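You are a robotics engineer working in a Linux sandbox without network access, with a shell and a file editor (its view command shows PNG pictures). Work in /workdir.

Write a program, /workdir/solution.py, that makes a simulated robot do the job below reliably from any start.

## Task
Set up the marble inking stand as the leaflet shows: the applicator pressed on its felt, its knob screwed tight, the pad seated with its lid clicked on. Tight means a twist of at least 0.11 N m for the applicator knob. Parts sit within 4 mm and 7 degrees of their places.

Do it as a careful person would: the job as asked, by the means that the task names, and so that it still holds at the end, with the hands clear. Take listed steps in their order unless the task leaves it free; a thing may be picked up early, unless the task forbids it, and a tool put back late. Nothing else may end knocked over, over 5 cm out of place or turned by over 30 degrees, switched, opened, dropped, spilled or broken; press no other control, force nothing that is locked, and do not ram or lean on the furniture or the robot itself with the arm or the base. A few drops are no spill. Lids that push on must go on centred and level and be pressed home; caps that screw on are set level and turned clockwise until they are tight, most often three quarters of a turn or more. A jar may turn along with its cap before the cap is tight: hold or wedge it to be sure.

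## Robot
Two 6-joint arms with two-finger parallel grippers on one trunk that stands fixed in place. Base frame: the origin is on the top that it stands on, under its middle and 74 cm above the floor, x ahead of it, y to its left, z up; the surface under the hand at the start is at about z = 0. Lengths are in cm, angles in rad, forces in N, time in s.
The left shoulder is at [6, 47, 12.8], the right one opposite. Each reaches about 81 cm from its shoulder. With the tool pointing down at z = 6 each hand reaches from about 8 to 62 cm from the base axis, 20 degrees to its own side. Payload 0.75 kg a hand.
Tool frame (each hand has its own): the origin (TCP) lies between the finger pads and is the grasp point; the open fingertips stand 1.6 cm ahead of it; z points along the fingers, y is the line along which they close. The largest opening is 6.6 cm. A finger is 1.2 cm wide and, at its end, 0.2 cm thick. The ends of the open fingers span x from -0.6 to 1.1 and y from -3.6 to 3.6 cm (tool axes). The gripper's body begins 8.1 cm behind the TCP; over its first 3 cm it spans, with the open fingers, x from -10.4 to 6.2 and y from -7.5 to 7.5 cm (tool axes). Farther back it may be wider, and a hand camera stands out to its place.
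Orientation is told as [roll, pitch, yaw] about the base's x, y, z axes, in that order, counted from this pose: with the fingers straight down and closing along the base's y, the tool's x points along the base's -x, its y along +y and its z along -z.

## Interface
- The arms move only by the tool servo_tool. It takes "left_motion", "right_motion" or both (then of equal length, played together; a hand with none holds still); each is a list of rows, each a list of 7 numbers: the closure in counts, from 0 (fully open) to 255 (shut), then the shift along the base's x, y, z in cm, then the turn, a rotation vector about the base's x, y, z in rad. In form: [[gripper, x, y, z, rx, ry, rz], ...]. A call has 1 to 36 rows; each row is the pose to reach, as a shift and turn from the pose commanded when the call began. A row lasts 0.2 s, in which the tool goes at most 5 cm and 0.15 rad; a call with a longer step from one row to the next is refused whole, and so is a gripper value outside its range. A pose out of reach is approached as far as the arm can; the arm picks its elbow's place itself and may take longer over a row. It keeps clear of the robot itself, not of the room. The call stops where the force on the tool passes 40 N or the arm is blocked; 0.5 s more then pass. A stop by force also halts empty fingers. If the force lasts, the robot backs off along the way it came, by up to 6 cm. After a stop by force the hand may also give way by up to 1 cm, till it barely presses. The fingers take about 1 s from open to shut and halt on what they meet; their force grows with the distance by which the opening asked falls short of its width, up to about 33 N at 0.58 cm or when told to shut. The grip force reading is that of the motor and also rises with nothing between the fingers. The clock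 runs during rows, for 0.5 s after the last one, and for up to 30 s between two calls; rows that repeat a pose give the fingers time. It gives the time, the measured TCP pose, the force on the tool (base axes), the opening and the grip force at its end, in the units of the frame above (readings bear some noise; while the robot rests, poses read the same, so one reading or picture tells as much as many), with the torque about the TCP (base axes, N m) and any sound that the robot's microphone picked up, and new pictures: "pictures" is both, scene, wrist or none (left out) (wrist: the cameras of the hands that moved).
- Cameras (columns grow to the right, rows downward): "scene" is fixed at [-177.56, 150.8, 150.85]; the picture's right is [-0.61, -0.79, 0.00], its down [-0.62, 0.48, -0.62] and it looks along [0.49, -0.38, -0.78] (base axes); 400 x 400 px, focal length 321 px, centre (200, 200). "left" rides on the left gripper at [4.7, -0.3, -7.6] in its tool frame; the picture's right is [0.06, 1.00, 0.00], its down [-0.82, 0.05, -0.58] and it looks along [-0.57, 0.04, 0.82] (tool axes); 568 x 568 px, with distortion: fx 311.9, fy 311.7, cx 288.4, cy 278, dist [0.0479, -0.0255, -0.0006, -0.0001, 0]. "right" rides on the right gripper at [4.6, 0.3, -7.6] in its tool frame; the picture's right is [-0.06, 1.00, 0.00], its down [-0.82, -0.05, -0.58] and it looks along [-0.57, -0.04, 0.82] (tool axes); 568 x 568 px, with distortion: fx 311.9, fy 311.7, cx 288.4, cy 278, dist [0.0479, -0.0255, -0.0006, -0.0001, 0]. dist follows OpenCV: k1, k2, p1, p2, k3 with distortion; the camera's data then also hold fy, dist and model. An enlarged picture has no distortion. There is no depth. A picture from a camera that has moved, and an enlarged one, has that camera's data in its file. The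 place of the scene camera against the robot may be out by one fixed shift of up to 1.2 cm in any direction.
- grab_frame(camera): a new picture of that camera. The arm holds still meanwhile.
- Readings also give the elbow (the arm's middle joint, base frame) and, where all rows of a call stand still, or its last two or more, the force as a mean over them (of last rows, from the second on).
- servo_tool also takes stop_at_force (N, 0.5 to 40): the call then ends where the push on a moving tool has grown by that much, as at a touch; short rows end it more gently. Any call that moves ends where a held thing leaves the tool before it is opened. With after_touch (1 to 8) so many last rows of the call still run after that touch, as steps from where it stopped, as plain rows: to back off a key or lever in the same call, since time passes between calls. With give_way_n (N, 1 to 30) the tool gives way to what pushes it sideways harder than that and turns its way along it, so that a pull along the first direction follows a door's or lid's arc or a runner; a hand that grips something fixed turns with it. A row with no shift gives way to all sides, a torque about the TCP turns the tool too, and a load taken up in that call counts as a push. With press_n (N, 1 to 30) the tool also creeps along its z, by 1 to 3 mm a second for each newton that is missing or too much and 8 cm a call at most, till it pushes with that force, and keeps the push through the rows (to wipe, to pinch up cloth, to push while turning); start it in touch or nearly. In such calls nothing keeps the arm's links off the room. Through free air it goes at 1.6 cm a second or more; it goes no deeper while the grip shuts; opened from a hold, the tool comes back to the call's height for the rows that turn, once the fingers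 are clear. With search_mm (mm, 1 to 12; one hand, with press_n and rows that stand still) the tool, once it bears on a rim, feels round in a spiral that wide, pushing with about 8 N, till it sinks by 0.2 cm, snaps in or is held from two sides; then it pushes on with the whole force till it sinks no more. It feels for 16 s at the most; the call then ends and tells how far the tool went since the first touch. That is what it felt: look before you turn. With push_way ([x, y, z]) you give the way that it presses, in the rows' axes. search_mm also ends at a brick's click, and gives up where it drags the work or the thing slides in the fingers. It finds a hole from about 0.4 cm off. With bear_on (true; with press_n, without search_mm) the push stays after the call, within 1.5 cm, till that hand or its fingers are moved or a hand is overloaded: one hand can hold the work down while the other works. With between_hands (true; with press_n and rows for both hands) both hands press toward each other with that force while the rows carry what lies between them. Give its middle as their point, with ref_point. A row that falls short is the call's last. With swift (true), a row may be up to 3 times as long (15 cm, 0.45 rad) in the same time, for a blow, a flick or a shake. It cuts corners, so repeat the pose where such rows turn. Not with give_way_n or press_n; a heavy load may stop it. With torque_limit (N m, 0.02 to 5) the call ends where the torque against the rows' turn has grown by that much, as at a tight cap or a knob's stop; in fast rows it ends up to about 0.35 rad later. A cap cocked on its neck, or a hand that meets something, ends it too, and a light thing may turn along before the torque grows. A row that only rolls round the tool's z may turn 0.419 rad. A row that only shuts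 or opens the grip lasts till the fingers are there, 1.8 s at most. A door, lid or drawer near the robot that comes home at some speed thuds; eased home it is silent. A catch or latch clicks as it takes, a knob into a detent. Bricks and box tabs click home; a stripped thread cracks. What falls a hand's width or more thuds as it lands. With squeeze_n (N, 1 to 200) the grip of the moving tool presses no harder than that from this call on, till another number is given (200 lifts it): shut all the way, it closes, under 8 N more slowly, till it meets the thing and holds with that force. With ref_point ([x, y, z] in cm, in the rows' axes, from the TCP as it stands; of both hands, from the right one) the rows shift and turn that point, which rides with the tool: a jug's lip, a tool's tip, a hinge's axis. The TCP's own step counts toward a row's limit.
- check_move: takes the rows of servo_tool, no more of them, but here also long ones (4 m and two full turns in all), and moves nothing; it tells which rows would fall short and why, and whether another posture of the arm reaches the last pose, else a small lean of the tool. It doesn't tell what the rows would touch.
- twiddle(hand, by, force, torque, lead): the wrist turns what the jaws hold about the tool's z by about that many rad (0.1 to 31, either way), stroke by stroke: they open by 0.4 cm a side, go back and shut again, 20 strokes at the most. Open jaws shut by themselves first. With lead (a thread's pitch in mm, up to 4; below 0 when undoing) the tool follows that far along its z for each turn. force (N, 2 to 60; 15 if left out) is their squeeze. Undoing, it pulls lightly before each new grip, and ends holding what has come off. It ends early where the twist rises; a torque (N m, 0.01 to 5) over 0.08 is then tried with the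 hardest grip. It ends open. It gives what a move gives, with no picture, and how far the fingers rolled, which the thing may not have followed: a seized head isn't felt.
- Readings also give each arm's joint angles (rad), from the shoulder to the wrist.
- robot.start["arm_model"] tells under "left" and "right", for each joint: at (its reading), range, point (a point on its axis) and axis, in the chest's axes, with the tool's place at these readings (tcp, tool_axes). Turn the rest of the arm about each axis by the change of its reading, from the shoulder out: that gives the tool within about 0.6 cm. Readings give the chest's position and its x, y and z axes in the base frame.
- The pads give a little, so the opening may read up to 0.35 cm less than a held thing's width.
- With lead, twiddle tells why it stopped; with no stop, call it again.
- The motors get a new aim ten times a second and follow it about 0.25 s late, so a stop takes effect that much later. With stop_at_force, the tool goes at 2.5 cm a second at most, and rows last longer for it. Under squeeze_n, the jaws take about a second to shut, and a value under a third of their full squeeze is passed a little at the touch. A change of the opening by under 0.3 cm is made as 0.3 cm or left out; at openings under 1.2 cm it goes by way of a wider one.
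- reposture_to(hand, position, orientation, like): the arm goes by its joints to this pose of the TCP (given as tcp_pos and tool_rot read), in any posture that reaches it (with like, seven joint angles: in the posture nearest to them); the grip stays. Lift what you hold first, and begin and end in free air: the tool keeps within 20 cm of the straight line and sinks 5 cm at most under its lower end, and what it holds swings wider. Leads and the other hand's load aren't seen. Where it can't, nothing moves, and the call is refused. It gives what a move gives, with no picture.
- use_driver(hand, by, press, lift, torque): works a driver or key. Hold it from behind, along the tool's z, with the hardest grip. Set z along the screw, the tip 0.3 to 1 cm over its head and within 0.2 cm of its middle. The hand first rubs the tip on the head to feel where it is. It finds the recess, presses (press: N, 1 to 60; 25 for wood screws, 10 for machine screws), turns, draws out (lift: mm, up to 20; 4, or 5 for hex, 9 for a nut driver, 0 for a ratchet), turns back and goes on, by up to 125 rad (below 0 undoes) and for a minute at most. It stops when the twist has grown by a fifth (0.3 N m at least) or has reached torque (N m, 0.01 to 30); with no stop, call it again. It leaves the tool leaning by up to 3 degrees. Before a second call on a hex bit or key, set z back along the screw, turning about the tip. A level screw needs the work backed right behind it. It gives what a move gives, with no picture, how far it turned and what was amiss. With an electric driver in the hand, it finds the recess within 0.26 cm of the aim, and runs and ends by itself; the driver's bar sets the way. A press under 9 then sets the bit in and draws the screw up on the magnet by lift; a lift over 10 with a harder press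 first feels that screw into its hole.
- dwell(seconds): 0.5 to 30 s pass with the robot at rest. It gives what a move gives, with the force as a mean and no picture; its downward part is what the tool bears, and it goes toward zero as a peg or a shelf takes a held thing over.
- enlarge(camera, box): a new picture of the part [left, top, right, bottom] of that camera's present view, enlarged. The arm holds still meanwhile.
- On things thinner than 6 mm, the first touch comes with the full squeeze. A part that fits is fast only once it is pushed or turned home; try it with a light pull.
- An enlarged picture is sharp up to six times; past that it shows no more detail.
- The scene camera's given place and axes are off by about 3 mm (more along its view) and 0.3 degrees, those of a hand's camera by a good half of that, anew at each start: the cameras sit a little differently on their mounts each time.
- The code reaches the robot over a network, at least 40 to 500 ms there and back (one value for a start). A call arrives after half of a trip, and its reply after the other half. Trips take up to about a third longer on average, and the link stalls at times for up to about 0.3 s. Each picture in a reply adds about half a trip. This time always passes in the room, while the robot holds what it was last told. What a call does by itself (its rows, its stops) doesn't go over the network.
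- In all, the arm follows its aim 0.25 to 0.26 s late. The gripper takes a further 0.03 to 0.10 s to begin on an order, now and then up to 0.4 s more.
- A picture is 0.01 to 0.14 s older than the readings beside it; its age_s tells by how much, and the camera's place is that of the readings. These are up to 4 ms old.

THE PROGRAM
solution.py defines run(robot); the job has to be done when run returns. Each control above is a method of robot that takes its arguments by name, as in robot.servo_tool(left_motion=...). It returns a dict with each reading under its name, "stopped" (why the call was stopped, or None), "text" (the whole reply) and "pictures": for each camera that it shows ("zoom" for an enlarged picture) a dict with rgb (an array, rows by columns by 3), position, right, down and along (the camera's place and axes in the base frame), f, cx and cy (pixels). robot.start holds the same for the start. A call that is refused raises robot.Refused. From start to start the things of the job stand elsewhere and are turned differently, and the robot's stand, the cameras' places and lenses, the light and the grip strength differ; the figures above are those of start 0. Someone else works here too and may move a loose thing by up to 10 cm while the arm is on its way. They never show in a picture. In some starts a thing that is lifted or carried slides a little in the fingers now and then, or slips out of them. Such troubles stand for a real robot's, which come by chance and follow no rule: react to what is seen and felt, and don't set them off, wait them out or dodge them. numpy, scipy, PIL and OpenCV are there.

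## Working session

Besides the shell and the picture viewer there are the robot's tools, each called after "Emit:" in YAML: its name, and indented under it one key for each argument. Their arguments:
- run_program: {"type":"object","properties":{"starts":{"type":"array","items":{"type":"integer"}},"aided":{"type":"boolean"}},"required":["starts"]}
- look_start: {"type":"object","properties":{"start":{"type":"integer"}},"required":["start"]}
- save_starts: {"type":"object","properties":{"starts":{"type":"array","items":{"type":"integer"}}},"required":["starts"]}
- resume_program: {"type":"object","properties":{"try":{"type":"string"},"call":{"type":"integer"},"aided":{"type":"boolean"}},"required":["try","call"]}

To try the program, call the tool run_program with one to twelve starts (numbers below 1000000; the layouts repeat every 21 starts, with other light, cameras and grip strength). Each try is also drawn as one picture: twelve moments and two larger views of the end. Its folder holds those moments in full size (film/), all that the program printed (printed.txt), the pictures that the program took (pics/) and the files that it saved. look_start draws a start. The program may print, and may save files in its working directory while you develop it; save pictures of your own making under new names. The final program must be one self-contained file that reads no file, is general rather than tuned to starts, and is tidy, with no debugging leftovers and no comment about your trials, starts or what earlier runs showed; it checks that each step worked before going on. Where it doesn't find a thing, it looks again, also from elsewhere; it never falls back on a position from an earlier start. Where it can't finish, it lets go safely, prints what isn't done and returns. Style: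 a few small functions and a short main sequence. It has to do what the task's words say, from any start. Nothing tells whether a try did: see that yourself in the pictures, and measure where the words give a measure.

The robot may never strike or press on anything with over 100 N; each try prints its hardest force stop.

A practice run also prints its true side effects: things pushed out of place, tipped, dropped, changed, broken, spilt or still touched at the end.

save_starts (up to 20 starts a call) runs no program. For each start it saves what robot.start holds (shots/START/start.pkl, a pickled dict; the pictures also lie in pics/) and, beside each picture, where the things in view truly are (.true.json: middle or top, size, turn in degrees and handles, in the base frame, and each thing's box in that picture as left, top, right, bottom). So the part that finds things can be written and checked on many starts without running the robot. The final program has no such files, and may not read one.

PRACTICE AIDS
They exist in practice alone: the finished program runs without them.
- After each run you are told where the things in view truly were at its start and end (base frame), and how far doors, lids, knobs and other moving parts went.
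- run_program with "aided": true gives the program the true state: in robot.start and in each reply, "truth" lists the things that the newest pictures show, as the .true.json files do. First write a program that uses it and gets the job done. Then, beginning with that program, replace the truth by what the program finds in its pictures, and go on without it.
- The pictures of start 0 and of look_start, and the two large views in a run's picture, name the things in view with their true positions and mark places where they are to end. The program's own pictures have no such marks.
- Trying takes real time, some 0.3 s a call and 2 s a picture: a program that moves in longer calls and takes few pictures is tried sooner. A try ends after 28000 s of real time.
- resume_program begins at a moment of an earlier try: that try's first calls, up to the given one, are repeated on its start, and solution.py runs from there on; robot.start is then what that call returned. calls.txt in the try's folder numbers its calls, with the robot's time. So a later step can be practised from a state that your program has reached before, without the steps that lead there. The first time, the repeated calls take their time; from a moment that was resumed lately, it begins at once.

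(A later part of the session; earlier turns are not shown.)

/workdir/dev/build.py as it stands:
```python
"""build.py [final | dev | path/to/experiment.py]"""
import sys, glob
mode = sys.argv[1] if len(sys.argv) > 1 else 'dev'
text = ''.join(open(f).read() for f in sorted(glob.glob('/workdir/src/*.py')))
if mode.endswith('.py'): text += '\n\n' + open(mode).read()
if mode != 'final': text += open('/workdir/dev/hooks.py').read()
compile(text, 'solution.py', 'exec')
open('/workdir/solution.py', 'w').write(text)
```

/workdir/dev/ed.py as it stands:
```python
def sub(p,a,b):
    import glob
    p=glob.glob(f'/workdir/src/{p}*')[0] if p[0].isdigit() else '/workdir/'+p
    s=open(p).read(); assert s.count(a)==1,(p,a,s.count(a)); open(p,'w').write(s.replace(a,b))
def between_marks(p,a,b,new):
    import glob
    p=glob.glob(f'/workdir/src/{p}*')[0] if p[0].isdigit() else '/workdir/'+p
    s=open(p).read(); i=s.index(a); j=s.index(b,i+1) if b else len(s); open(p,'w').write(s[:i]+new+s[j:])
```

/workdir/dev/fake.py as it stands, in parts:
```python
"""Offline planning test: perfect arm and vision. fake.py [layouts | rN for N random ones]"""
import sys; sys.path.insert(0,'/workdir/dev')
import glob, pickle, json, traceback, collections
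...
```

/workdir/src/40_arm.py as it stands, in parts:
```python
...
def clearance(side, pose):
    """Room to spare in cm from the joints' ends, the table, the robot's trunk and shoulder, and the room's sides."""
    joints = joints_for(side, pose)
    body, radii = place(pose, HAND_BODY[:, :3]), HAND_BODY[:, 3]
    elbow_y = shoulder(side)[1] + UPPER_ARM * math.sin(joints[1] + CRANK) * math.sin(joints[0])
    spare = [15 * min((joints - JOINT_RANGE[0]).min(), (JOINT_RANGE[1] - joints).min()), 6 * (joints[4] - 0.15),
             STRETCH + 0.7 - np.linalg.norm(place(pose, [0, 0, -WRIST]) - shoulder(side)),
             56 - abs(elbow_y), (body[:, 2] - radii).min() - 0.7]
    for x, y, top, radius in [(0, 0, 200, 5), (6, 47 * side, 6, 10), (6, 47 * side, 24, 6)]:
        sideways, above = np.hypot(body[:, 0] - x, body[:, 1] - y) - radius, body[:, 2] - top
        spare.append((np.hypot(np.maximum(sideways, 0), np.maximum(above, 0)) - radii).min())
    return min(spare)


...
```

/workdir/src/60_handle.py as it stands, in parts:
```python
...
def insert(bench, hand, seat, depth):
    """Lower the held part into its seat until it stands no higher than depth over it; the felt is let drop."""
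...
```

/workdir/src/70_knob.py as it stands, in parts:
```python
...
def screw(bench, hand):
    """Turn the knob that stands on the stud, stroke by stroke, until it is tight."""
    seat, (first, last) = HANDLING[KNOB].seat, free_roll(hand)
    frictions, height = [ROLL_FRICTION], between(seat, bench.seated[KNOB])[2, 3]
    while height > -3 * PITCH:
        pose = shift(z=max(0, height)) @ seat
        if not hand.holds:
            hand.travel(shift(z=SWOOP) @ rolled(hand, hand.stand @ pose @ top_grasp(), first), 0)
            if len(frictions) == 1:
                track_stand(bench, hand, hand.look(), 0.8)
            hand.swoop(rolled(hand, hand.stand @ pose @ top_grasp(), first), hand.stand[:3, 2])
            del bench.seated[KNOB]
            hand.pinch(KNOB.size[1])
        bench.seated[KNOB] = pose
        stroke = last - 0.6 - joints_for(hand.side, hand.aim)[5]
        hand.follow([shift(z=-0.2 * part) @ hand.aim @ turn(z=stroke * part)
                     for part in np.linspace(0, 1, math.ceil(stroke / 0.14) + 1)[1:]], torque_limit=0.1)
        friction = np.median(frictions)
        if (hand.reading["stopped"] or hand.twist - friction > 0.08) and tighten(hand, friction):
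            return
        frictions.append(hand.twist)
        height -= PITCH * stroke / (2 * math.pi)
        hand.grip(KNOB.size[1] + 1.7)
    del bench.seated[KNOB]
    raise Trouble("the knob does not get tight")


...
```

View /tmp/m.png

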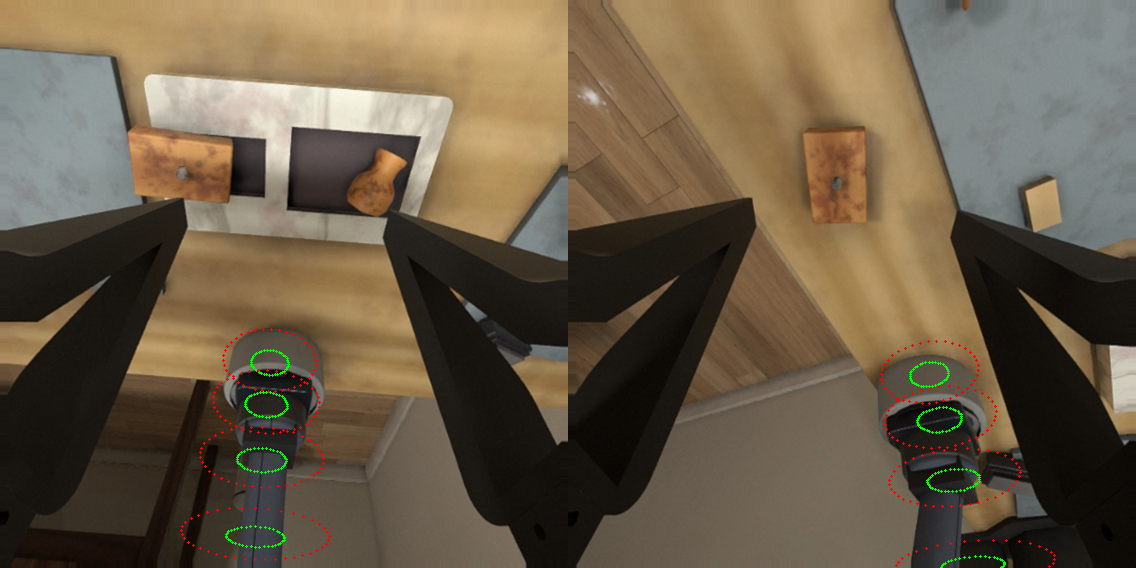

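```bash
cd /workdir; python3 - <<'E'
import sys; sys.path.insert(0,'/workdir/dev')
from ed import *
sub('40','[(0, 0, 200, 5), (6, 47','[(0, 0, 9, 5), (0, 0, 200, 3), (6, 47')
sub('70','stroke = last - 0.6 - joints_for','stroke = max(last - 0.6, (first + last) / 2) - joints_for')
E
cat > /tmp/b4.py <<'E'
import sys; sys.argv=['x','r11-12']; exec(open('/workdir/dev/fake.py').read())
E
python3 dev/fake.py r11-12 | cut -c1-200; python3 dev/fake.py r52-53 | cut -c1-200; python3 dev/fake.py 7 | cut -c1-200; python3 dev/build.py dev
```

```text
11 189 2283 st 13 fL0 kL34 bL0 kR0 pR0 lR9 {} {} []
52 224 2477 st 20 fL9 kL34 bL0 kR0 pR0 lR0 {} {} []
7 187 2216 st 13 fL0 kL34 bL0 kR0 pR0 lR9 {} {} []
```

Emit:
run_program:
  starts: [1,4,5,6,7,9]
  aided: true

```text
start 1: the program ran to its end; ended at 908 s after 378 calls; force stops 0; side effects: none; picture: runs/022_start1/film.png
truly, at the start (base frame, cm): marble inking stand middle [21.2, 0.2, 1.1], turned -90.0 degrees; applicator block middle [2.0, 23.7, 1.5], turned -114.0 degrees; small solvent pad middle [5.1, -19.2, 1.9], turned 155.0 degrees; solvent pad lid middle [21.4, -22.0, 1.5], turned -151.0 degrees; craft foil roll middle [68.0, -53.0, 7.5], turned 90.0 degrees; applicator parts board middle [17.5, 21.0, 0.8], turned -89.0 degrees; solvent pad board middle [13.4, -27.0, 0.4], turned -98.0 degrees
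truly, at the end (base frame, cm): marble inking stand middle [21.2, 0.2, 1.1], turned -90.0 degrees; white blending felt middle [21.2, 4.8, 1.6], turned -93.0 degrees; applicator block middle [21.0, 5.1, 3.6], turned -71.0 degrees; small solvent pad middle [5.1, -19.2, 1.9], turned 155.0 degrees; applicator knob middle [21.0, 5.1, 6.4], turned -54.0 degrees; solvent pad lid middle [21.4, -22.0, 1.5], turned -151.0 degrees; applicator parts board middle [17.5, 21.0, 0.8], turned -89.0 degrees; solvent pad board middle [13.4, -27.0, 0.4], turned -98.0 degrees; inking leaflet middle [49.0, 1.3, 13.3], turned -96.0 degrees
[112] block: the block has moved
[252] knob: the knob does not get tight
[269] knob: the block has moved
[284] knob: the block has moved
[299] knob: the block has moved
[320] knob: the block has slipped in the fingers
[341] knob: the block has slipped in the fingers
[358] knob: the block has moved
[373] knob: the block has moved
[378] Not done: the knob screwed tight, the pad seated in the large pocket, the lid clicked on

start 4: the program ran to its end; ended at 688 s after 285 calls; force stops 0; side effects: none; picture: runs/022_start4/film.png
truly, at the start (base frame, cm): marble inking stand middle [19.7, 0.9, 1.1], turned 19.0 degrees; applicator block middle [20.6, 23.4, 2.3], turned -117.0 degrees; small solvent pad middle [13.1, -25.6, 2.0], turned 65.0 degrees; applicator knob middle [18.5, 40.3, 1.3], turned -152.0 degrees; solvent pad lid middle [20.9, -14.5, 1.1], turned -31.0 degrees; craft foil roll middle [68.0, -53.0, 7.5], turned 90.0 degrees; applicator parts board middle [11.8, 23.8, 0.8], turned -70.0 degrees; inking leaflet middle [47.3, 8.5, 13.3], turned -72.0 degrees; solvent pad board middle [12.5, -26.7, 0.4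], turned -97.0 degrees
truly, at the end (base frame, cm): marble inking stand middle [19.7, 0.8, 1.1], turned 19.0 degrees; white blending felt middle [15.4, -0.6, 1.6], turned 17.0 degrees; applicator block middle [15.3, -0.7, 3.2], turned 18.0 degrees; small solvent pad middle [23.2, 2.0, 2.6], turned -160.0 degrees; applicator knob middle [15.3, -0.7, 5.7], turned 33.0 degrees; solvent pad lid middle [23.2, 2.0, 3.5], turned 20.0 degrees; solvent pad board middle [12.5, -26.8, 0.4], turned -97.0 degrees; applicator parts board middle [11.8, 23.8, 0.8], turned -70.0 degrees; inking leaflet middle [47.3, 8.5, 13.3], turned -72.0 degrees
[285] The inking stand is set up.

start 5: the program ran to its end; ended at 494 s after 208 calls; force stops 0; side effects: none; picture: runs/022_start5/film.png
truly, at the start (base frame, cm): marble inking stand middle [22.1, -2.0, 1.1], turned 158.0 degrees; applicator block middle [22.8, 31.4, 1.9], turned -44.0 degrees; small solvent pad middle [5.4, -14.9, 1.7], turned -62.0 degrees; craft foil roll middle [68.0, -53.0, 7.5], turned 90.0 degrees; applicator parts board middle [11.7, 26.6, 0.8], turned -79.0 degrees; inking leaflet middle [48.2, -12.8, 13.3], turned -80.0 degrees; solvent pad board middle [13.5, -24.4, 0.4], turned -110.0 degrees
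truly, at the end (base frame, cm): marble inking stand middle [22.1, -2.0, 1.1], turned 158.0 degrees; applicator block middle [22.8, 31.4, 1.9], turned -44.0 degrees; small solvent pad middle [5.4, -14.9, 1.7], turned -62.0 degrees; applicator knob middle [13.9, 30.2, 2.2], turned -19.0 degrees; solvent pad lid middle [21.9, -16.4, 1.4], turned 150.0 degrees; solvent pad board middle [13.5, -24.4, 0.4], turned -110.0 degrees; applicator parts board middle [11.7, 26.6, 0.8], turned -79.0 degrees; inking leaflet middle [48.2, -12.8, 13.3], turned -80.0 degrees
[57] knob: the fingers missed
[75] knob: the fingers missed
[96] knob: the fingers missed
[119] knob: the fingers missed
[142] knob: the fingers missed
[161] knob: the fingers missed
[182] knob: the fingers missed
[203] knob: the fingers missed
[208] Not done: the knob stood up ready, the applicator pressed on its felt, the knob screwed tight, the pad seated in the large pocket, the lid clicked on

start 6: the program ran to its end; ended at 870 s after 403 calls; force stops 0; side effects: none; picture: runs/022_start6/film.png
truly, at the start (base frame, cm): marble inking stand middle [22.5, 5.4, 1.1], turned 21.0 degrees; applicator block middle [26.9, 28.5, 1.5], turned 77.0 degrees; craft foil roll middle [68.0, -53.0, 7.5], turned 90.0 degrees; blank tag carton middle [67.0, 48.0, 3.0], turned -98.0 degrees; solvent pad board middle [15.8, -25.1, 0.4], turned -104.0 degrees; applicator parts board middle [12.4, 26.0, 0.8], turned -91.0 degrees; inking leaflet middle [49.2, 6.3, 13.3], turned -98.0 degrees
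truly, at the end (base frame, cm): marble inking stand middle [22.5, 5.4, 1.1], turned 21.0 degrees; applicator block middle [18.1, 3.7, 3.2], turned 20.0 degrees; small solvent pad middle [25.9, 6.8, 2.6], turned 21.0 degrees; applicator knob middle [18.1, 3.7, 5.7], turned -115.0 degrees; solvent pad lid middle [25.9, 6.8, 3.5], turned -159.0 degrees; solvent pad board middle [15.8, -25.1, 0.4], turned -104.0 degrees; applicator parts board middle [12.4, 26.0, 0.8], turned -91.0 degrees; inking leaflet middle [49.2, 6.3, 13.3], turned -98.0 degrees
[323] pad: the pad does not sit in its place
[346] lid: the right arm was stopped: stopped in row 23 (right hand): the held thing left the tool; the commanded pose is now the measured one
[403] The inking stand is set up.

start 7: the program ran to its end; ended at 743 s after 344 calls; force stops 0; side effects: none; picture: runs/022_start7/film.png
truly, at the start (base frame, cm): marble inking stand middle [17.5, -3.1, 1.1], turned -19.0 degrees; applicator block middle [26.7, 14.5, 1.5], turned -61.0 degrees; small solvent pad middle [19.1, -16.5, 2.0], turned -138.0 degrees; solvent pad lid middle [28.5, -25.0, 1.4], turned -152.0 degrees; craft foil roll middle [68.0, -53.0, 7.5], turned 90.0 degrees; solvent pad board middle [18.9, -23.7, 0.4], turned -97.0 degrees; applicator parts board middle [15.0, 26.5, 0.8], turned -90.0 degrees
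truly, at the end (base frame, cm): marble inking stand middle [17.5, -3.1, 1.1], turned -19.0 degrees; applicator block middle [13.0, -1.6, 3.2], turned -20.0 degrees; small solvent pad middle [20.9, -4.2, 2.6], turned -19.0 degrees; applicator knob middle [13.0, -1.6, 5.7], turned 173.0 degrees; solvent pad lid middle [20.9, -4.2, 3.5], turned -19.0 degrees; applicator parts board middle [14.8, 26.8, 0.8], turned -90.0 degrees; solvent pad board middle [18.9, -23.7, 0.4], turned -97.0 degrees; inking leaflet middle [45.7, 0.5, 13.3], turned -86.0 degrees
[344] The inking stand is set up.

start 9: the program ran to its end; ended at 1220 s after 494 calls; force stops 3, the hardest at 42 N; side effects: stand pad on the floor; stand lid is still touched; picture: runs/022_start9/film.png
truly, at the start (base frame, cm): marble inking stand middle [16.7, 1.9, 1.1], turned -49.0 degrees; white blending felt middle [20.8, -20.1, 1.8], turned 83.0 degrees; applicator block middle [24.2, -29.8, 2.3], turned 11.0 degrees; small solvent pad middle [26.8, 27.1, 2.0], turned 158.0 degrees; solvent pad lid middle [26.9, 16.0, 1.5], turned -1.0 degrees; applicator parts board middle [16.1, -24.1, 0.8], turned 83.0 degrees; solvent pad board middle [18.3, 23.3, 0.4], turned 90.0 degrees
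truly, at the end (base frame, cm): marble inking stand middle [16.8, 2.2, 1.1], turned -49.0 degrees; white blending felt middle [13.6, 6.0, 3.7], turned -48.0 degrees; applicator block middle [12.7, 7.0, 4.7], turned 133.0 degrees; small solvent pad middle [38.6, 15.9, -71.4], turned 9.0 degrees; applicator knob middle [11.3, 8.5, 6.0], turned -177.0 degrees; solvent pad lid middle [25.8, 14.6, 1.3], turned -4.0 degrees; solvent pad board middle [17.8, 23.9, 0.4], turned 91.0 degrees; applicator parts board middle [16.1, -24.1, 0.8], turned 83.0 degrees
[254] pad: the left arm was stopped: stopped in row 9 (left hand): the held thing left the tool; the commanded pose is now the measured one
[263] pad: the pad is not to be found
[286] lid: the lid has moved
[320] lid: the lid did not go home
[366] lid: the lid has slipped in the fingers
[409] lid: the lid did not go home
[412] lid: the left arm was stopped: stopped in row 10 (left hand): the force on the tool passed its limit at 42 N (the readings are from after the stop); t
[449] lid: the lid did not go home
[451] lid: the left arm was stopped: stopped in row 11 (left hand): the force on the tool passed its limit at 42 N (the readings are from after the stop); t
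[491] lid: the lid did not go home
[494] Not done: the lid clicked on
```

```bash
cd /workdir && ls && wc -l src/*.py dev/*.py && ls runs | tail -10
```

```text
dev
old
pics
runs
shots
solution.py
src
start0
   55 src/10_geometry.py
   62 src/20_shapes.py
  238 src/30_vision.py
  189 src/40_arm.py
  133 src/50_find.py
  203 src/60_handle.py
  146 src/70_knob.py
   63 src/80_job.py
   80 dev/base.py
    8 dev/build.py
   27 dev/dv.py
    8 dev/ed.py
   92 dev/fake.py
   96 dev/fit0.py
  118 dev/hooks.py
    5 dev/lg.py
   17 dev/mont.py
   27 dev/show.py
 1567 total
021_start2
021_start4
021_start5
021_start9
022_start1
022_start4
022_start5
022_start6
022_start7
022_start9
```

```bash
cd /workdir && cat src/10_geometry.py src/20_shapes.py src/30_vision.py
```

```text
import math
from contextlib import suppress
from dataclasses import dataclass, field
from itertools import groupby, product

import cv2
import numpy as np
from scipy.ndimage import gaussian_filter, maximum_filter1d
from scipy.spatial.transform import Rotation

UP = np.array([0.0, 0.0, 1.0])


# ---------------------------------------------------------------- poses (4 x 4, cm and rad)

def shift(x=0.0, y=0.0, z=0.0):
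    pose = np.eye(4)
    pose[:3, 3] = x, y, z
    return pose


def turn(x=0.0, y=0.0, z=0.0):
    pose = np.eye(4)
    pose[:3, :3] = Rotation.from_rotvec([x, y, z]).as_matrix()
    return pose


def offset(step):
    return shift(*step[:3]) @ turn(*step[3:])


def as_step(pose):
    return np.r_[pose[:3, 3], Rotation.from_matrix(pose[:3, :3]).as_rotvec()]


def between(a, b):
    """Pose b in the frame of pose a."""
    return np.linalg.inv(a) @ b


def place(pose, points):
    return np.asarray(points, float) @ pose[:3, :3].T + pose[:3, 3]


def heading(pose):
    return math.atan2(pose[1, 0], pose[0, 0])


def lean(pose):
    return math.acos(np.clip(pose[2, 2], -1, 1))


DOWN = turn(y=math.pi)
HALF_TURN = turn(z=math.pi)



# ---------------------------------------------------------------- the things, as convex pieces

# Weights on log R, G, B that make a piece stand out from the table.
WHITE, DARK, WOOD, STEEL = (0, 0.2, 0.8), (-0.3, -0.7, 0), (2.2, -2.4, 0), (-1.5, 0, 1.5)


def slab(length, width, low, high, x=0.0, bevel=0.0):
    corners = np.array(list(product((-1, 1), repeat=3)), float)
    half = np.array([length, width, high - low]) / 2 - bevel
    rounding = np.array([d for d in product((0, 1), repeat=3) if any(d)], float)
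    rounding *= bevel / np.linalg.norm(rounding, axis=1, keepdims=True)
    return (corners[:, None] * (half + rounding)).reshape(-1, 3) + [x, 0, (low + high) / 2]


def turned(*profile):
    angles = np.linspace(0, 2 * math.pi, 40, endpoint=False)
    return np.array([[r * math.cos(a), r * math.sin(a), z] for r, z in profile for a in angles])


@dataclass(eq=False)
class Shape:
    """Solid pieces that give the outline, and marks on top of them; z = 0 is the underside."""
    name: str
    tone: tuple
    size: tuple
    pieces: list
    marks: list = field(default_factory=list)

    @property
    def points(self):
        return np.vstack(self.pieces + [cloud for cloud, _ in self.marks])


STAND_TOP, POCKET_FLOOR, SMALL_POCKET, LARGE_POCKET = 2.1, 1.45, -4.7, 3.6
BLOCK_TOP, STUD_TOP, PAD_SHOULDER, LID_TOP = 2.0, 2.95, 1.35, 1.3
KNOB_MIDDLE, KNOB_HEAD, KNOB_TOP = 2.1, 2.7, 3.8

STAND = Shape("stand", WHITE, (17.6, 9.6, STAND_TOP),
              [np.vstack([turned((0.8, STAND_TOP)) + [8 * a, 4 * b, 0] for a in (-1, 1) for b in (-1, 1)])],
              [(slab(5.76, 3.76, STAND_TOP, STAND_TOP, SMALL_POCKET), DARK),
               (slab(7.76, 5.36, STAND_TOP, STAND_TOP, LARGE_POCKET), DARK)])
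FELT = Shape("felt", WHITE, (5.4, 3.4, 0.3), [slab(5.4, 3.4, 0, 0.3, bevel=0.1)])
BLOCK = Shape("block", WOOD, (5.6, 3.6, BLOCK_TOP), [slab(5.6, 3.6, 0, BLOCK_TOP, bevel=0.08)],
              [(turned((0.3, BLOCK_TOP), (0.3, STUD_TOP)), STEEL)])
PAD = Shape("pad", DARK, (7.6, 5.2, 2.3),
            [slab(7.6, 5.2, 0, PAD_SHOULDER, bevel=0.12), slab(7.2, 4.8, 1, 1.9, bevel=0.08),
             slab(6.4, 4.0, 1, 2.3, bevel=0.12)])
LID = Shape("lid", DARK, (7.6, 5.2, LID_TOP), [slab(7.6, 5.2, 0, LID_TOP, bevel=0.04)],
            [(slab(5.3, 4.25, LID_TOP, LID_TOP, 0.67), WHITE)])
KNOB = Shape("knob", WOOD, (3.5, 2.7, 2.8),
             [turned((0.98, 0), (1.0, 0.3), (0.77, 0.8)), turned((0.77, 0.8), (0.77, 1.38)),
              turned((0.77, 1.38), (1.09, 1.75), (1.3, 2.07), (1.39, 2.45), (1.4, 2.7), (1.36, 3.1), (1.2, 3.5),
                     (0.95, KNOB_TOP))])
ON_ITS_SIDE = shift(z=1.4) @ turn(y=1.46) @ shift(z=-KNOB_MIDDLE)


def finger(width, side):
    """Tip corners (near and far from the camera) and a point up each of their edges, in the tool frame."""
    points = np.array([[0.94, 0, 1.58], [-0.11, 0, 1.58], [1.57, 2.3, -2.4], [-1.81, 0.47, -2.97]])
    return (points + [0, width / 2, 0]) * [1, side, 1]

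# ---------------------------------------------------------------- seeing

def camera_pose(shot):
    pose = shift(*shot["position"])
    pose[:3, :3] = Rotation.from_matrix(np.array([shot["right"], shot["down"], shot["along"]]).T).as_matrix()
    return pose


class Picture:
    """An undistorted hand picture, the poses of its tool and camera, and the pixels that the fingers hide."""

    def __init__(self, shot, tool, camera, width, table):
        self.lens = np.array([[shot["f"], 0, shot["cx"]], [0, shot.get("fy", shot["f"]), shot["cy"]], [0, 0, 1]])
        size = shot["rgb"].shape[1::-1]
        maps = cv2.initUndistortRectifyMap(self.lens, np.array(shot.get("dist", [0.0] * 5)), None, self.lens,
                                           size, cv2.CV_32FC1)
        self.rgb = cv2.remap(shot["rgb"], *maps, cv2.INTER_CUBIC, borderMode=cv2.BORDER_REPLICATE)
        self.smooth = cv2.GaussianBlur(self.rgb.astype(np.float32), (0, 0), 0.7) + 20
        self.log = np.log(self.smooth)
        self.tool, self.camera = tool, camera
        self.border = (np.minimum(*maps) < 2) | (maps[0] > size[0] - 3) | (maps[1] > size[1] - 3)
        self.hidden = self.border | self.mask([self.finger_outline(width, side) for side in (-1, 1)], 4)
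        warm = self.log[~self.hidden & (self.log[..., 0] - self.log[..., 2] > 0.3)]
        self.table = np.median(warm, axis=0) if table is None else table

    def pixels(self, points):
        seen = (points - self.camera[:3, 3]) @ self.camera[:3, :3] @ self.lens.T
        return seen[..., :2] / np.maximum(seen[..., 2:], 0.3)

    def finger_outline(self, width, side):
        near, far, outer, inner = self.pixels(place(self.tool, finger(width, side)))
        return np.array([outer, near, far, far + 9 * (inner - far), outer + [side * 900, 900], outer + [side * 900, -20]])

    def mask(self, polygons, margin):
        mask = np.zeros(self.rgb.shape[:2], np.uint8)
        for polygon in polygons:
            cv2.fillPoly(mask, [np.round(polygon).astype(np.int32)], 1)
        return cv2.dilate(mask, np.ones((2 * margin + 1,) * 2, np.uint8)) > 0

    def hull(self, points):
        return cv2.convexHull(self.pixels(points).astype(np.float32))[:, 0]

    def covered(self, things, margin=4):
        return self.mask([self.hull(place(pose, piece)) for shape, pose in things for piece in shape.pieces], margin)


def lookup(image, pixels, outside=0):
    pixels = pixels.astype(np.float32)
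    flat = pixels.reshape(len(pixels), -1, 2)
    values = cv2.remap(image, flat[..., 0], flat[..., 1], cv2.INTER_LINEAR, borderValue=(outside,) * 3)
    return values.reshape(pixels.shape[:-1] + image.shape[2:])


def outline(picture, shape, pose):
    """Points (own frame) along a shape's outline and marks, with outward pixel normals and tones."""
    hulls = [picture.hull(place(pose, piece)) for piece in shape.pieces]
    found = []
    for index, (cloud, tone) in enumerate([(piece, shape.tone) for piece in shape.pieces] + shape.marks):
        pixels = picture.pixels(place(pose, cloud))
        ring = cv2.convexHull(pixels.astype(np.float32), returnPoints=False)[:, 0]
        sides = pixels[np.roll(ring, -1)] - pixels[ring]
        lengths = np.linalg.norm(sides, axis=1)
        ends = np.cumsum(lengths)
        along = np.arange(1, ends[-1], max(2.5, ends[-1] / 110))
        k = np.searchsorted(ends, along)
        back = ((ends[k] - along) / lengths[k])[:, None]
        points = cloud[ring[k]] * back + cloud[np.roll(ring, -1)[k]] * (1 - back)
        normals = sides[k][:, ::-1] * [1, -1] / lengths[k, None]
        keep = np.ones(len(points), bool)
        for other, hull in enumerate(hulls):
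            if other != index < len(hulls):
                probes = picture.pixels(place(pose, points)) + normals
                keep &= [cv2.pointPolygonTest(hull, tuple(p), False) < 0 for p in probes]
        found.append((points[keep], normals[keep], np.tile(tone, (keep.sum(), 1))))
    return [np.vstack(column) for column in zip(*found)]


def edge_profiles(picture, pixels, normals, tones, hidden, reach):
    """How sharply the tone falls outward, at each half pixel within reach of the expected edge."""
    steps = np.arange(-reach - 1, reach + 1.1, 0.5)
    lines = pixels[:, None] + steps[:, None] * normals[:, None]
    beside = normals[:, None, ::-1] * [1, -1]
    level = sum(lookup(picture.smooth, lines + k * beside, outside=20) for k in (-2, -1, 0, 1, 2))
    fall = (level[:, :-4] - level[:, 4:]) / maximum_filter1d(level, 17, axis=1)[:, 2:-2] @ tones[:, :, None]
    blind = lookup(hidden, lines, outside=1) > 0
    return np.maximum(fall[..., 0], 0) * ~(blind[:, :-4] | blind[:, 4:]), ~blind[:, 2:-2]


def search(profiles, slopes, centre, spread):
    """The pose step, drawn about centre, that puts the outline on the strongest edges."""
    random = np.random.default_rng(0)
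    rows, middle = np.arange(len(profiles)), profiles.shape[1] // 2
    profiles = profiles / (profiles.max(axis=1, keepdims=True) + 0.08)
    mean, scatter = np.zeros(6), np.diag(spread ** 2)
    for blur in middle / 14 * 0.68 ** np.arange(7):
        soft = cv2.dilate(profiles, np.ones((1, 2 * round(blur) + 1), np.uint8))
        soft = np.pad(cv2.GaussianBlur(soft, (0, 0), blur + 0.5, sigmaY=0.01), ((0, 0), (1, 1)))
        steps = random.multivariate_normal(mean, scatter, 1500)
        columns = np.clip(np.round(2 * steps @ slopes.T).astype(int) + middle + 1, 0, 2 * middle + 2)
        score = soft[rows, columns].mean(axis=1) - 0.004 * (((steps - centre) / spread) ** 2).sum(axis=1)
        best = steps[np.argsort(score)[-40:]]
        mean, scatter = best.mean(axis=0), 1.5 * np.cov(best.T)
    return best[-1]


def nearest_edges(profiles):
    """Distance to each profile's main peak, favouring near ones, and that peak's height."""
    steps = (np.arange(profiles.shape[1]) - profiles.shape[1] // 2) / 2
    k = 1 + np.argmax((profiles * np.exp(-0.5 * (steps / (0.8 * steps[-1])) ** 2))[:, 1:-1], axis=1)
    low, top, high = (profiles[np.arange(len(k)), k + d] for d in (-1, 0, 1))
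    return steps[k] + np.clip(0.25 * (low - high) / np.minimum(low - 2 * top + high, -1e-6), -1, 1), top


@dataclass
class Fit:
    pose: np.ndarray
    support: float = 0.0
    shown: float = 0.0


def fit(picture, shape, guess, spread, behind=()):
    """Fit a shape's pose to the picture's edges; spread is the guess's uncertainty in the shape's own axes."""
    spread = np.array(spread, float)
    hidden = (picture.hidden | picture.covered(behind)).astype(np.float32)
    pose = guess
    for wide, reach in ((1, 40), (0.4, 14), (0, 4), (0, 3), (0, 3), (0, 3)):
        points, normals, tones = outline(picture, shape, pose)
        pixels = picture.pixels(place(pose, points))
        slopes = np.stack([((picture.pixels(place(pose @ offset(1e-4 * axis), points)) - pixels) * normals).sum(axis=1)
                           for axis in np.eye(6)], axis=1) / 1e-4
        pull = as_step(between(pose, guess))
        if wide:
            reach = int(np.clip(3 * wide * np.linalg.norm(slopes * spread, axis=1).mean(), 5, reach))
        profiles, clear = edge_profiles(picture, pixels, normals, tones, hidden, reach)
        shown = clear[:, 2 * reach - 3:2 * reach + 4].all(axis=1)
        if shown.sum() < 15:
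            return Fit(guess)
        if wide:
            pose = pose @ offset(search(profiles[shown], slopes[shown], pull, spread))
            continue
        misses, heights = nearest_edges(profiles)
        step = np.zeros(6)
        for _ in range(5):
            weights = shown * np.minimum(heights / 0.1, 1) ** 2 / (1 + ((misses - slopes @ step) / 0.7) ** 2) ** 2
            step = np.linalg.solve(slopes.T * weights @ slopes + np.diag(spread ** -2),
                                   slopes.T @ (weights * misses) + pull / spread ** 2)
        pose = pose @ offset(step)
    return Fit(pose, ((np.abs(misses) < 1.2) & (heights > 0.05))[shown].mean(), shown.mean())


CELL, TURNS = 0.35, 36


def plan_edges(shape):
    """Points on the rectangles that a shape shows from above: x, y, outward direction (in steps) and tone."""
    rectangles = [(shape.size[0] + 0.2, shape.size[1] + 0.2, 0, shape.tone)]
    rectangles += [(*np.ptp(cloud, axis=0)[:2], cloud[:, 0].mean(), tone) for cloud, tone in shape.marks if tone != STEEL]
    for length, width, x, tone in rectangles:
        for quarter, (out, across) in enumerate([(length, width), (width, length)] * 2):
            for along in np.linspace(-0.4, 0.4, max(3, round(across / 1.1))):
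                point = complex(out / 2, along * across) * 1j ** quarter + x
                yield point, quarter * TURNS // 4, tone


def spot(picture, shape, grid, allowed):
    """Score and flat pose of the best match of a shape's rectangles on a level grid of points."""
    pixels = picture.pixels(grid)
    view = lookup(cv2.GaussianBlur(picture.log, (0, 0), 0.6), pixels) - picture.table
    blind = cv2.dilate(lookup(picture.hidden.astype(np.float32), pixels, 1), np.ones((5, 5), np.uint8)) > 0
    edges, margin = list(plan_edges(shape)), 32
    directions = np.exp(2j * np.pi * np.arange(TURNS) / TURNS)
    falls = {}
    for tone in {tone for _, _, tone in edges}:
        level = view @ np.float32(tone)
        dx, dy = np.gradient(cv2.GaussianBlur(np.maximum(level, 0) if tone == shape.tone else level, (0, 0), 1))
        steep = np.hypot(dx, dy) + 1e-6
        for k, way in enumerate(directions):
            fall = np.maximum(-(dx * way.real + dy * way.imag) / steep, 0) ** 3 * steep / (steep + 0.025) * ~blind
            fall = cv2.dilate(fall.astype(np.float32), np.ones((3, 3), np.uint8))
            falls[tone, k] = np.pad(np.where(blind, 0.3, fall), margin)
    scores = np.zeros((TURNS, *blind.shape), np.float32)
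    for (k, way), (point, outward, tone) in product(enumerate(directions), edges):
        i, j = margin + round((point * way).real / CELL), margin + round((point * way).imag / CELL)
        scores[k] += falls[tone, (k + outward) % TURNS][i:i + blind.shape[0], j:j + blind.shape[1]] / len(edges)
    scores = gaussian_filter(scores, (0.7, 1, 1), mode="wrap") * allowed
    k, i, j = np.unravel_index(scores.argmax(), scores.shape)
    return float(scores[k, i, j]), shift(*grid[i, j]) @ turn(z=2 * math.pi * k / TURNS)


def level_grid(middle, reach):
    xs, ys = (np.arange(m - r, m + r, CELL) for m, r in zip(middle, reach))
    return np.stack(np.meshgrid(xs, ys, [middle[2]], indexing="ij"), axis=-1)[:, :, 0]


def fills(picture, shape, pose):
    """Whether the inside of a part's fitted outline has the tone that it should."""
    core, tone = shape.marks[0] if shape is LID else (np.vstack(shape.pieces), shape.tone)
    inside = picture.mask([picture.hull(place(pose, (core + core.mean(axis=0)) / 2))], 0) & ~picture.hidden
    return inside.any() and np.median((picture.log[inside] - picture.table) @ tone) > 0.05


def find(picture, shape, near, reach, avoid=()):
    """Fits of a shape within reach of a point, away from the points to avoid; steep poses are tried last."""
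    loose = (0.5, 0.5, 1.0, 0.2, 0.2, 0.1)
    spread = (0.5, 0.5, 1.0, 0.07, 0.07, 0.1) if shape in (STAND, FELT) else loose
    starts = [np.eye(4), HALF_TURN] if shape in (STAND, LID) else [np.eye(4)]
    if shape is KNOB:
        spread = (1.0, 0.5, 0.5, 0.15, 0.15, 1e-3)
        starts = [ON_ITS_SIDE, HALF_TURN @ ON_ITS_SIDE, np.eye(4)]
    flats = []
    for height in (0.3, 1.8, 3.3):
        grid = level_grid((*near[:2], height), (reach + shape.size[0] / 2 + 1,) * 2)
        allowed = np.linalg.norm(grid[..., :2] - near[:2], axis=-1) < reach
        for point in avoid:
            allowed &= np.linalg.norm(grid[..., :2] - point[:2], axis=-1) > 3.5
        score, flat = spot(picture, shape, grid, allowed)
        top = shape.size[2] * (1 if shape in (STAND, LID) else 0.5)
        flats += [flat @ shift(z=-top) @ start for start in starts if score > 0.4]
    fits = [fit(picture, shape, flat, spread) for flat in flats]
    if shape not in (STAND, KNOB) and best_fit(fits).support < 0.8:
        fits += [fit(picture, shape, flat @ turn(*tilt), loose) for flat in flats
                 for tilt in ((0.6, 0), (-0.6, 0), (0, 0.35), (0, -0.35))]
    return fits


def best_fit(fits):
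    return max(fits, key=lambda seen: seen.support * seen.shown, default=Fit(np.eye(4)))


def refit(picture, shape, guess, spread, behind=()):
    """Fit about a guess; if that is poor, also about guesses moved across the view."""
    fits = [fit(picture, shape, guess, spread, behind)]
    if fits[0].support < 0.75:
        steps = [picture.camera[:3, :2] @ step for step in product((-1.5, 0, 1.5), repeat=2) if any(step)]
        fits += [fit(picture, shape, shift(*step) @ guess, np.maximum(spread, (0.5, 0.5, 0.5, 0, 0, 0)), behind)
                 for step in steps]
    return best_fit(fits)
```

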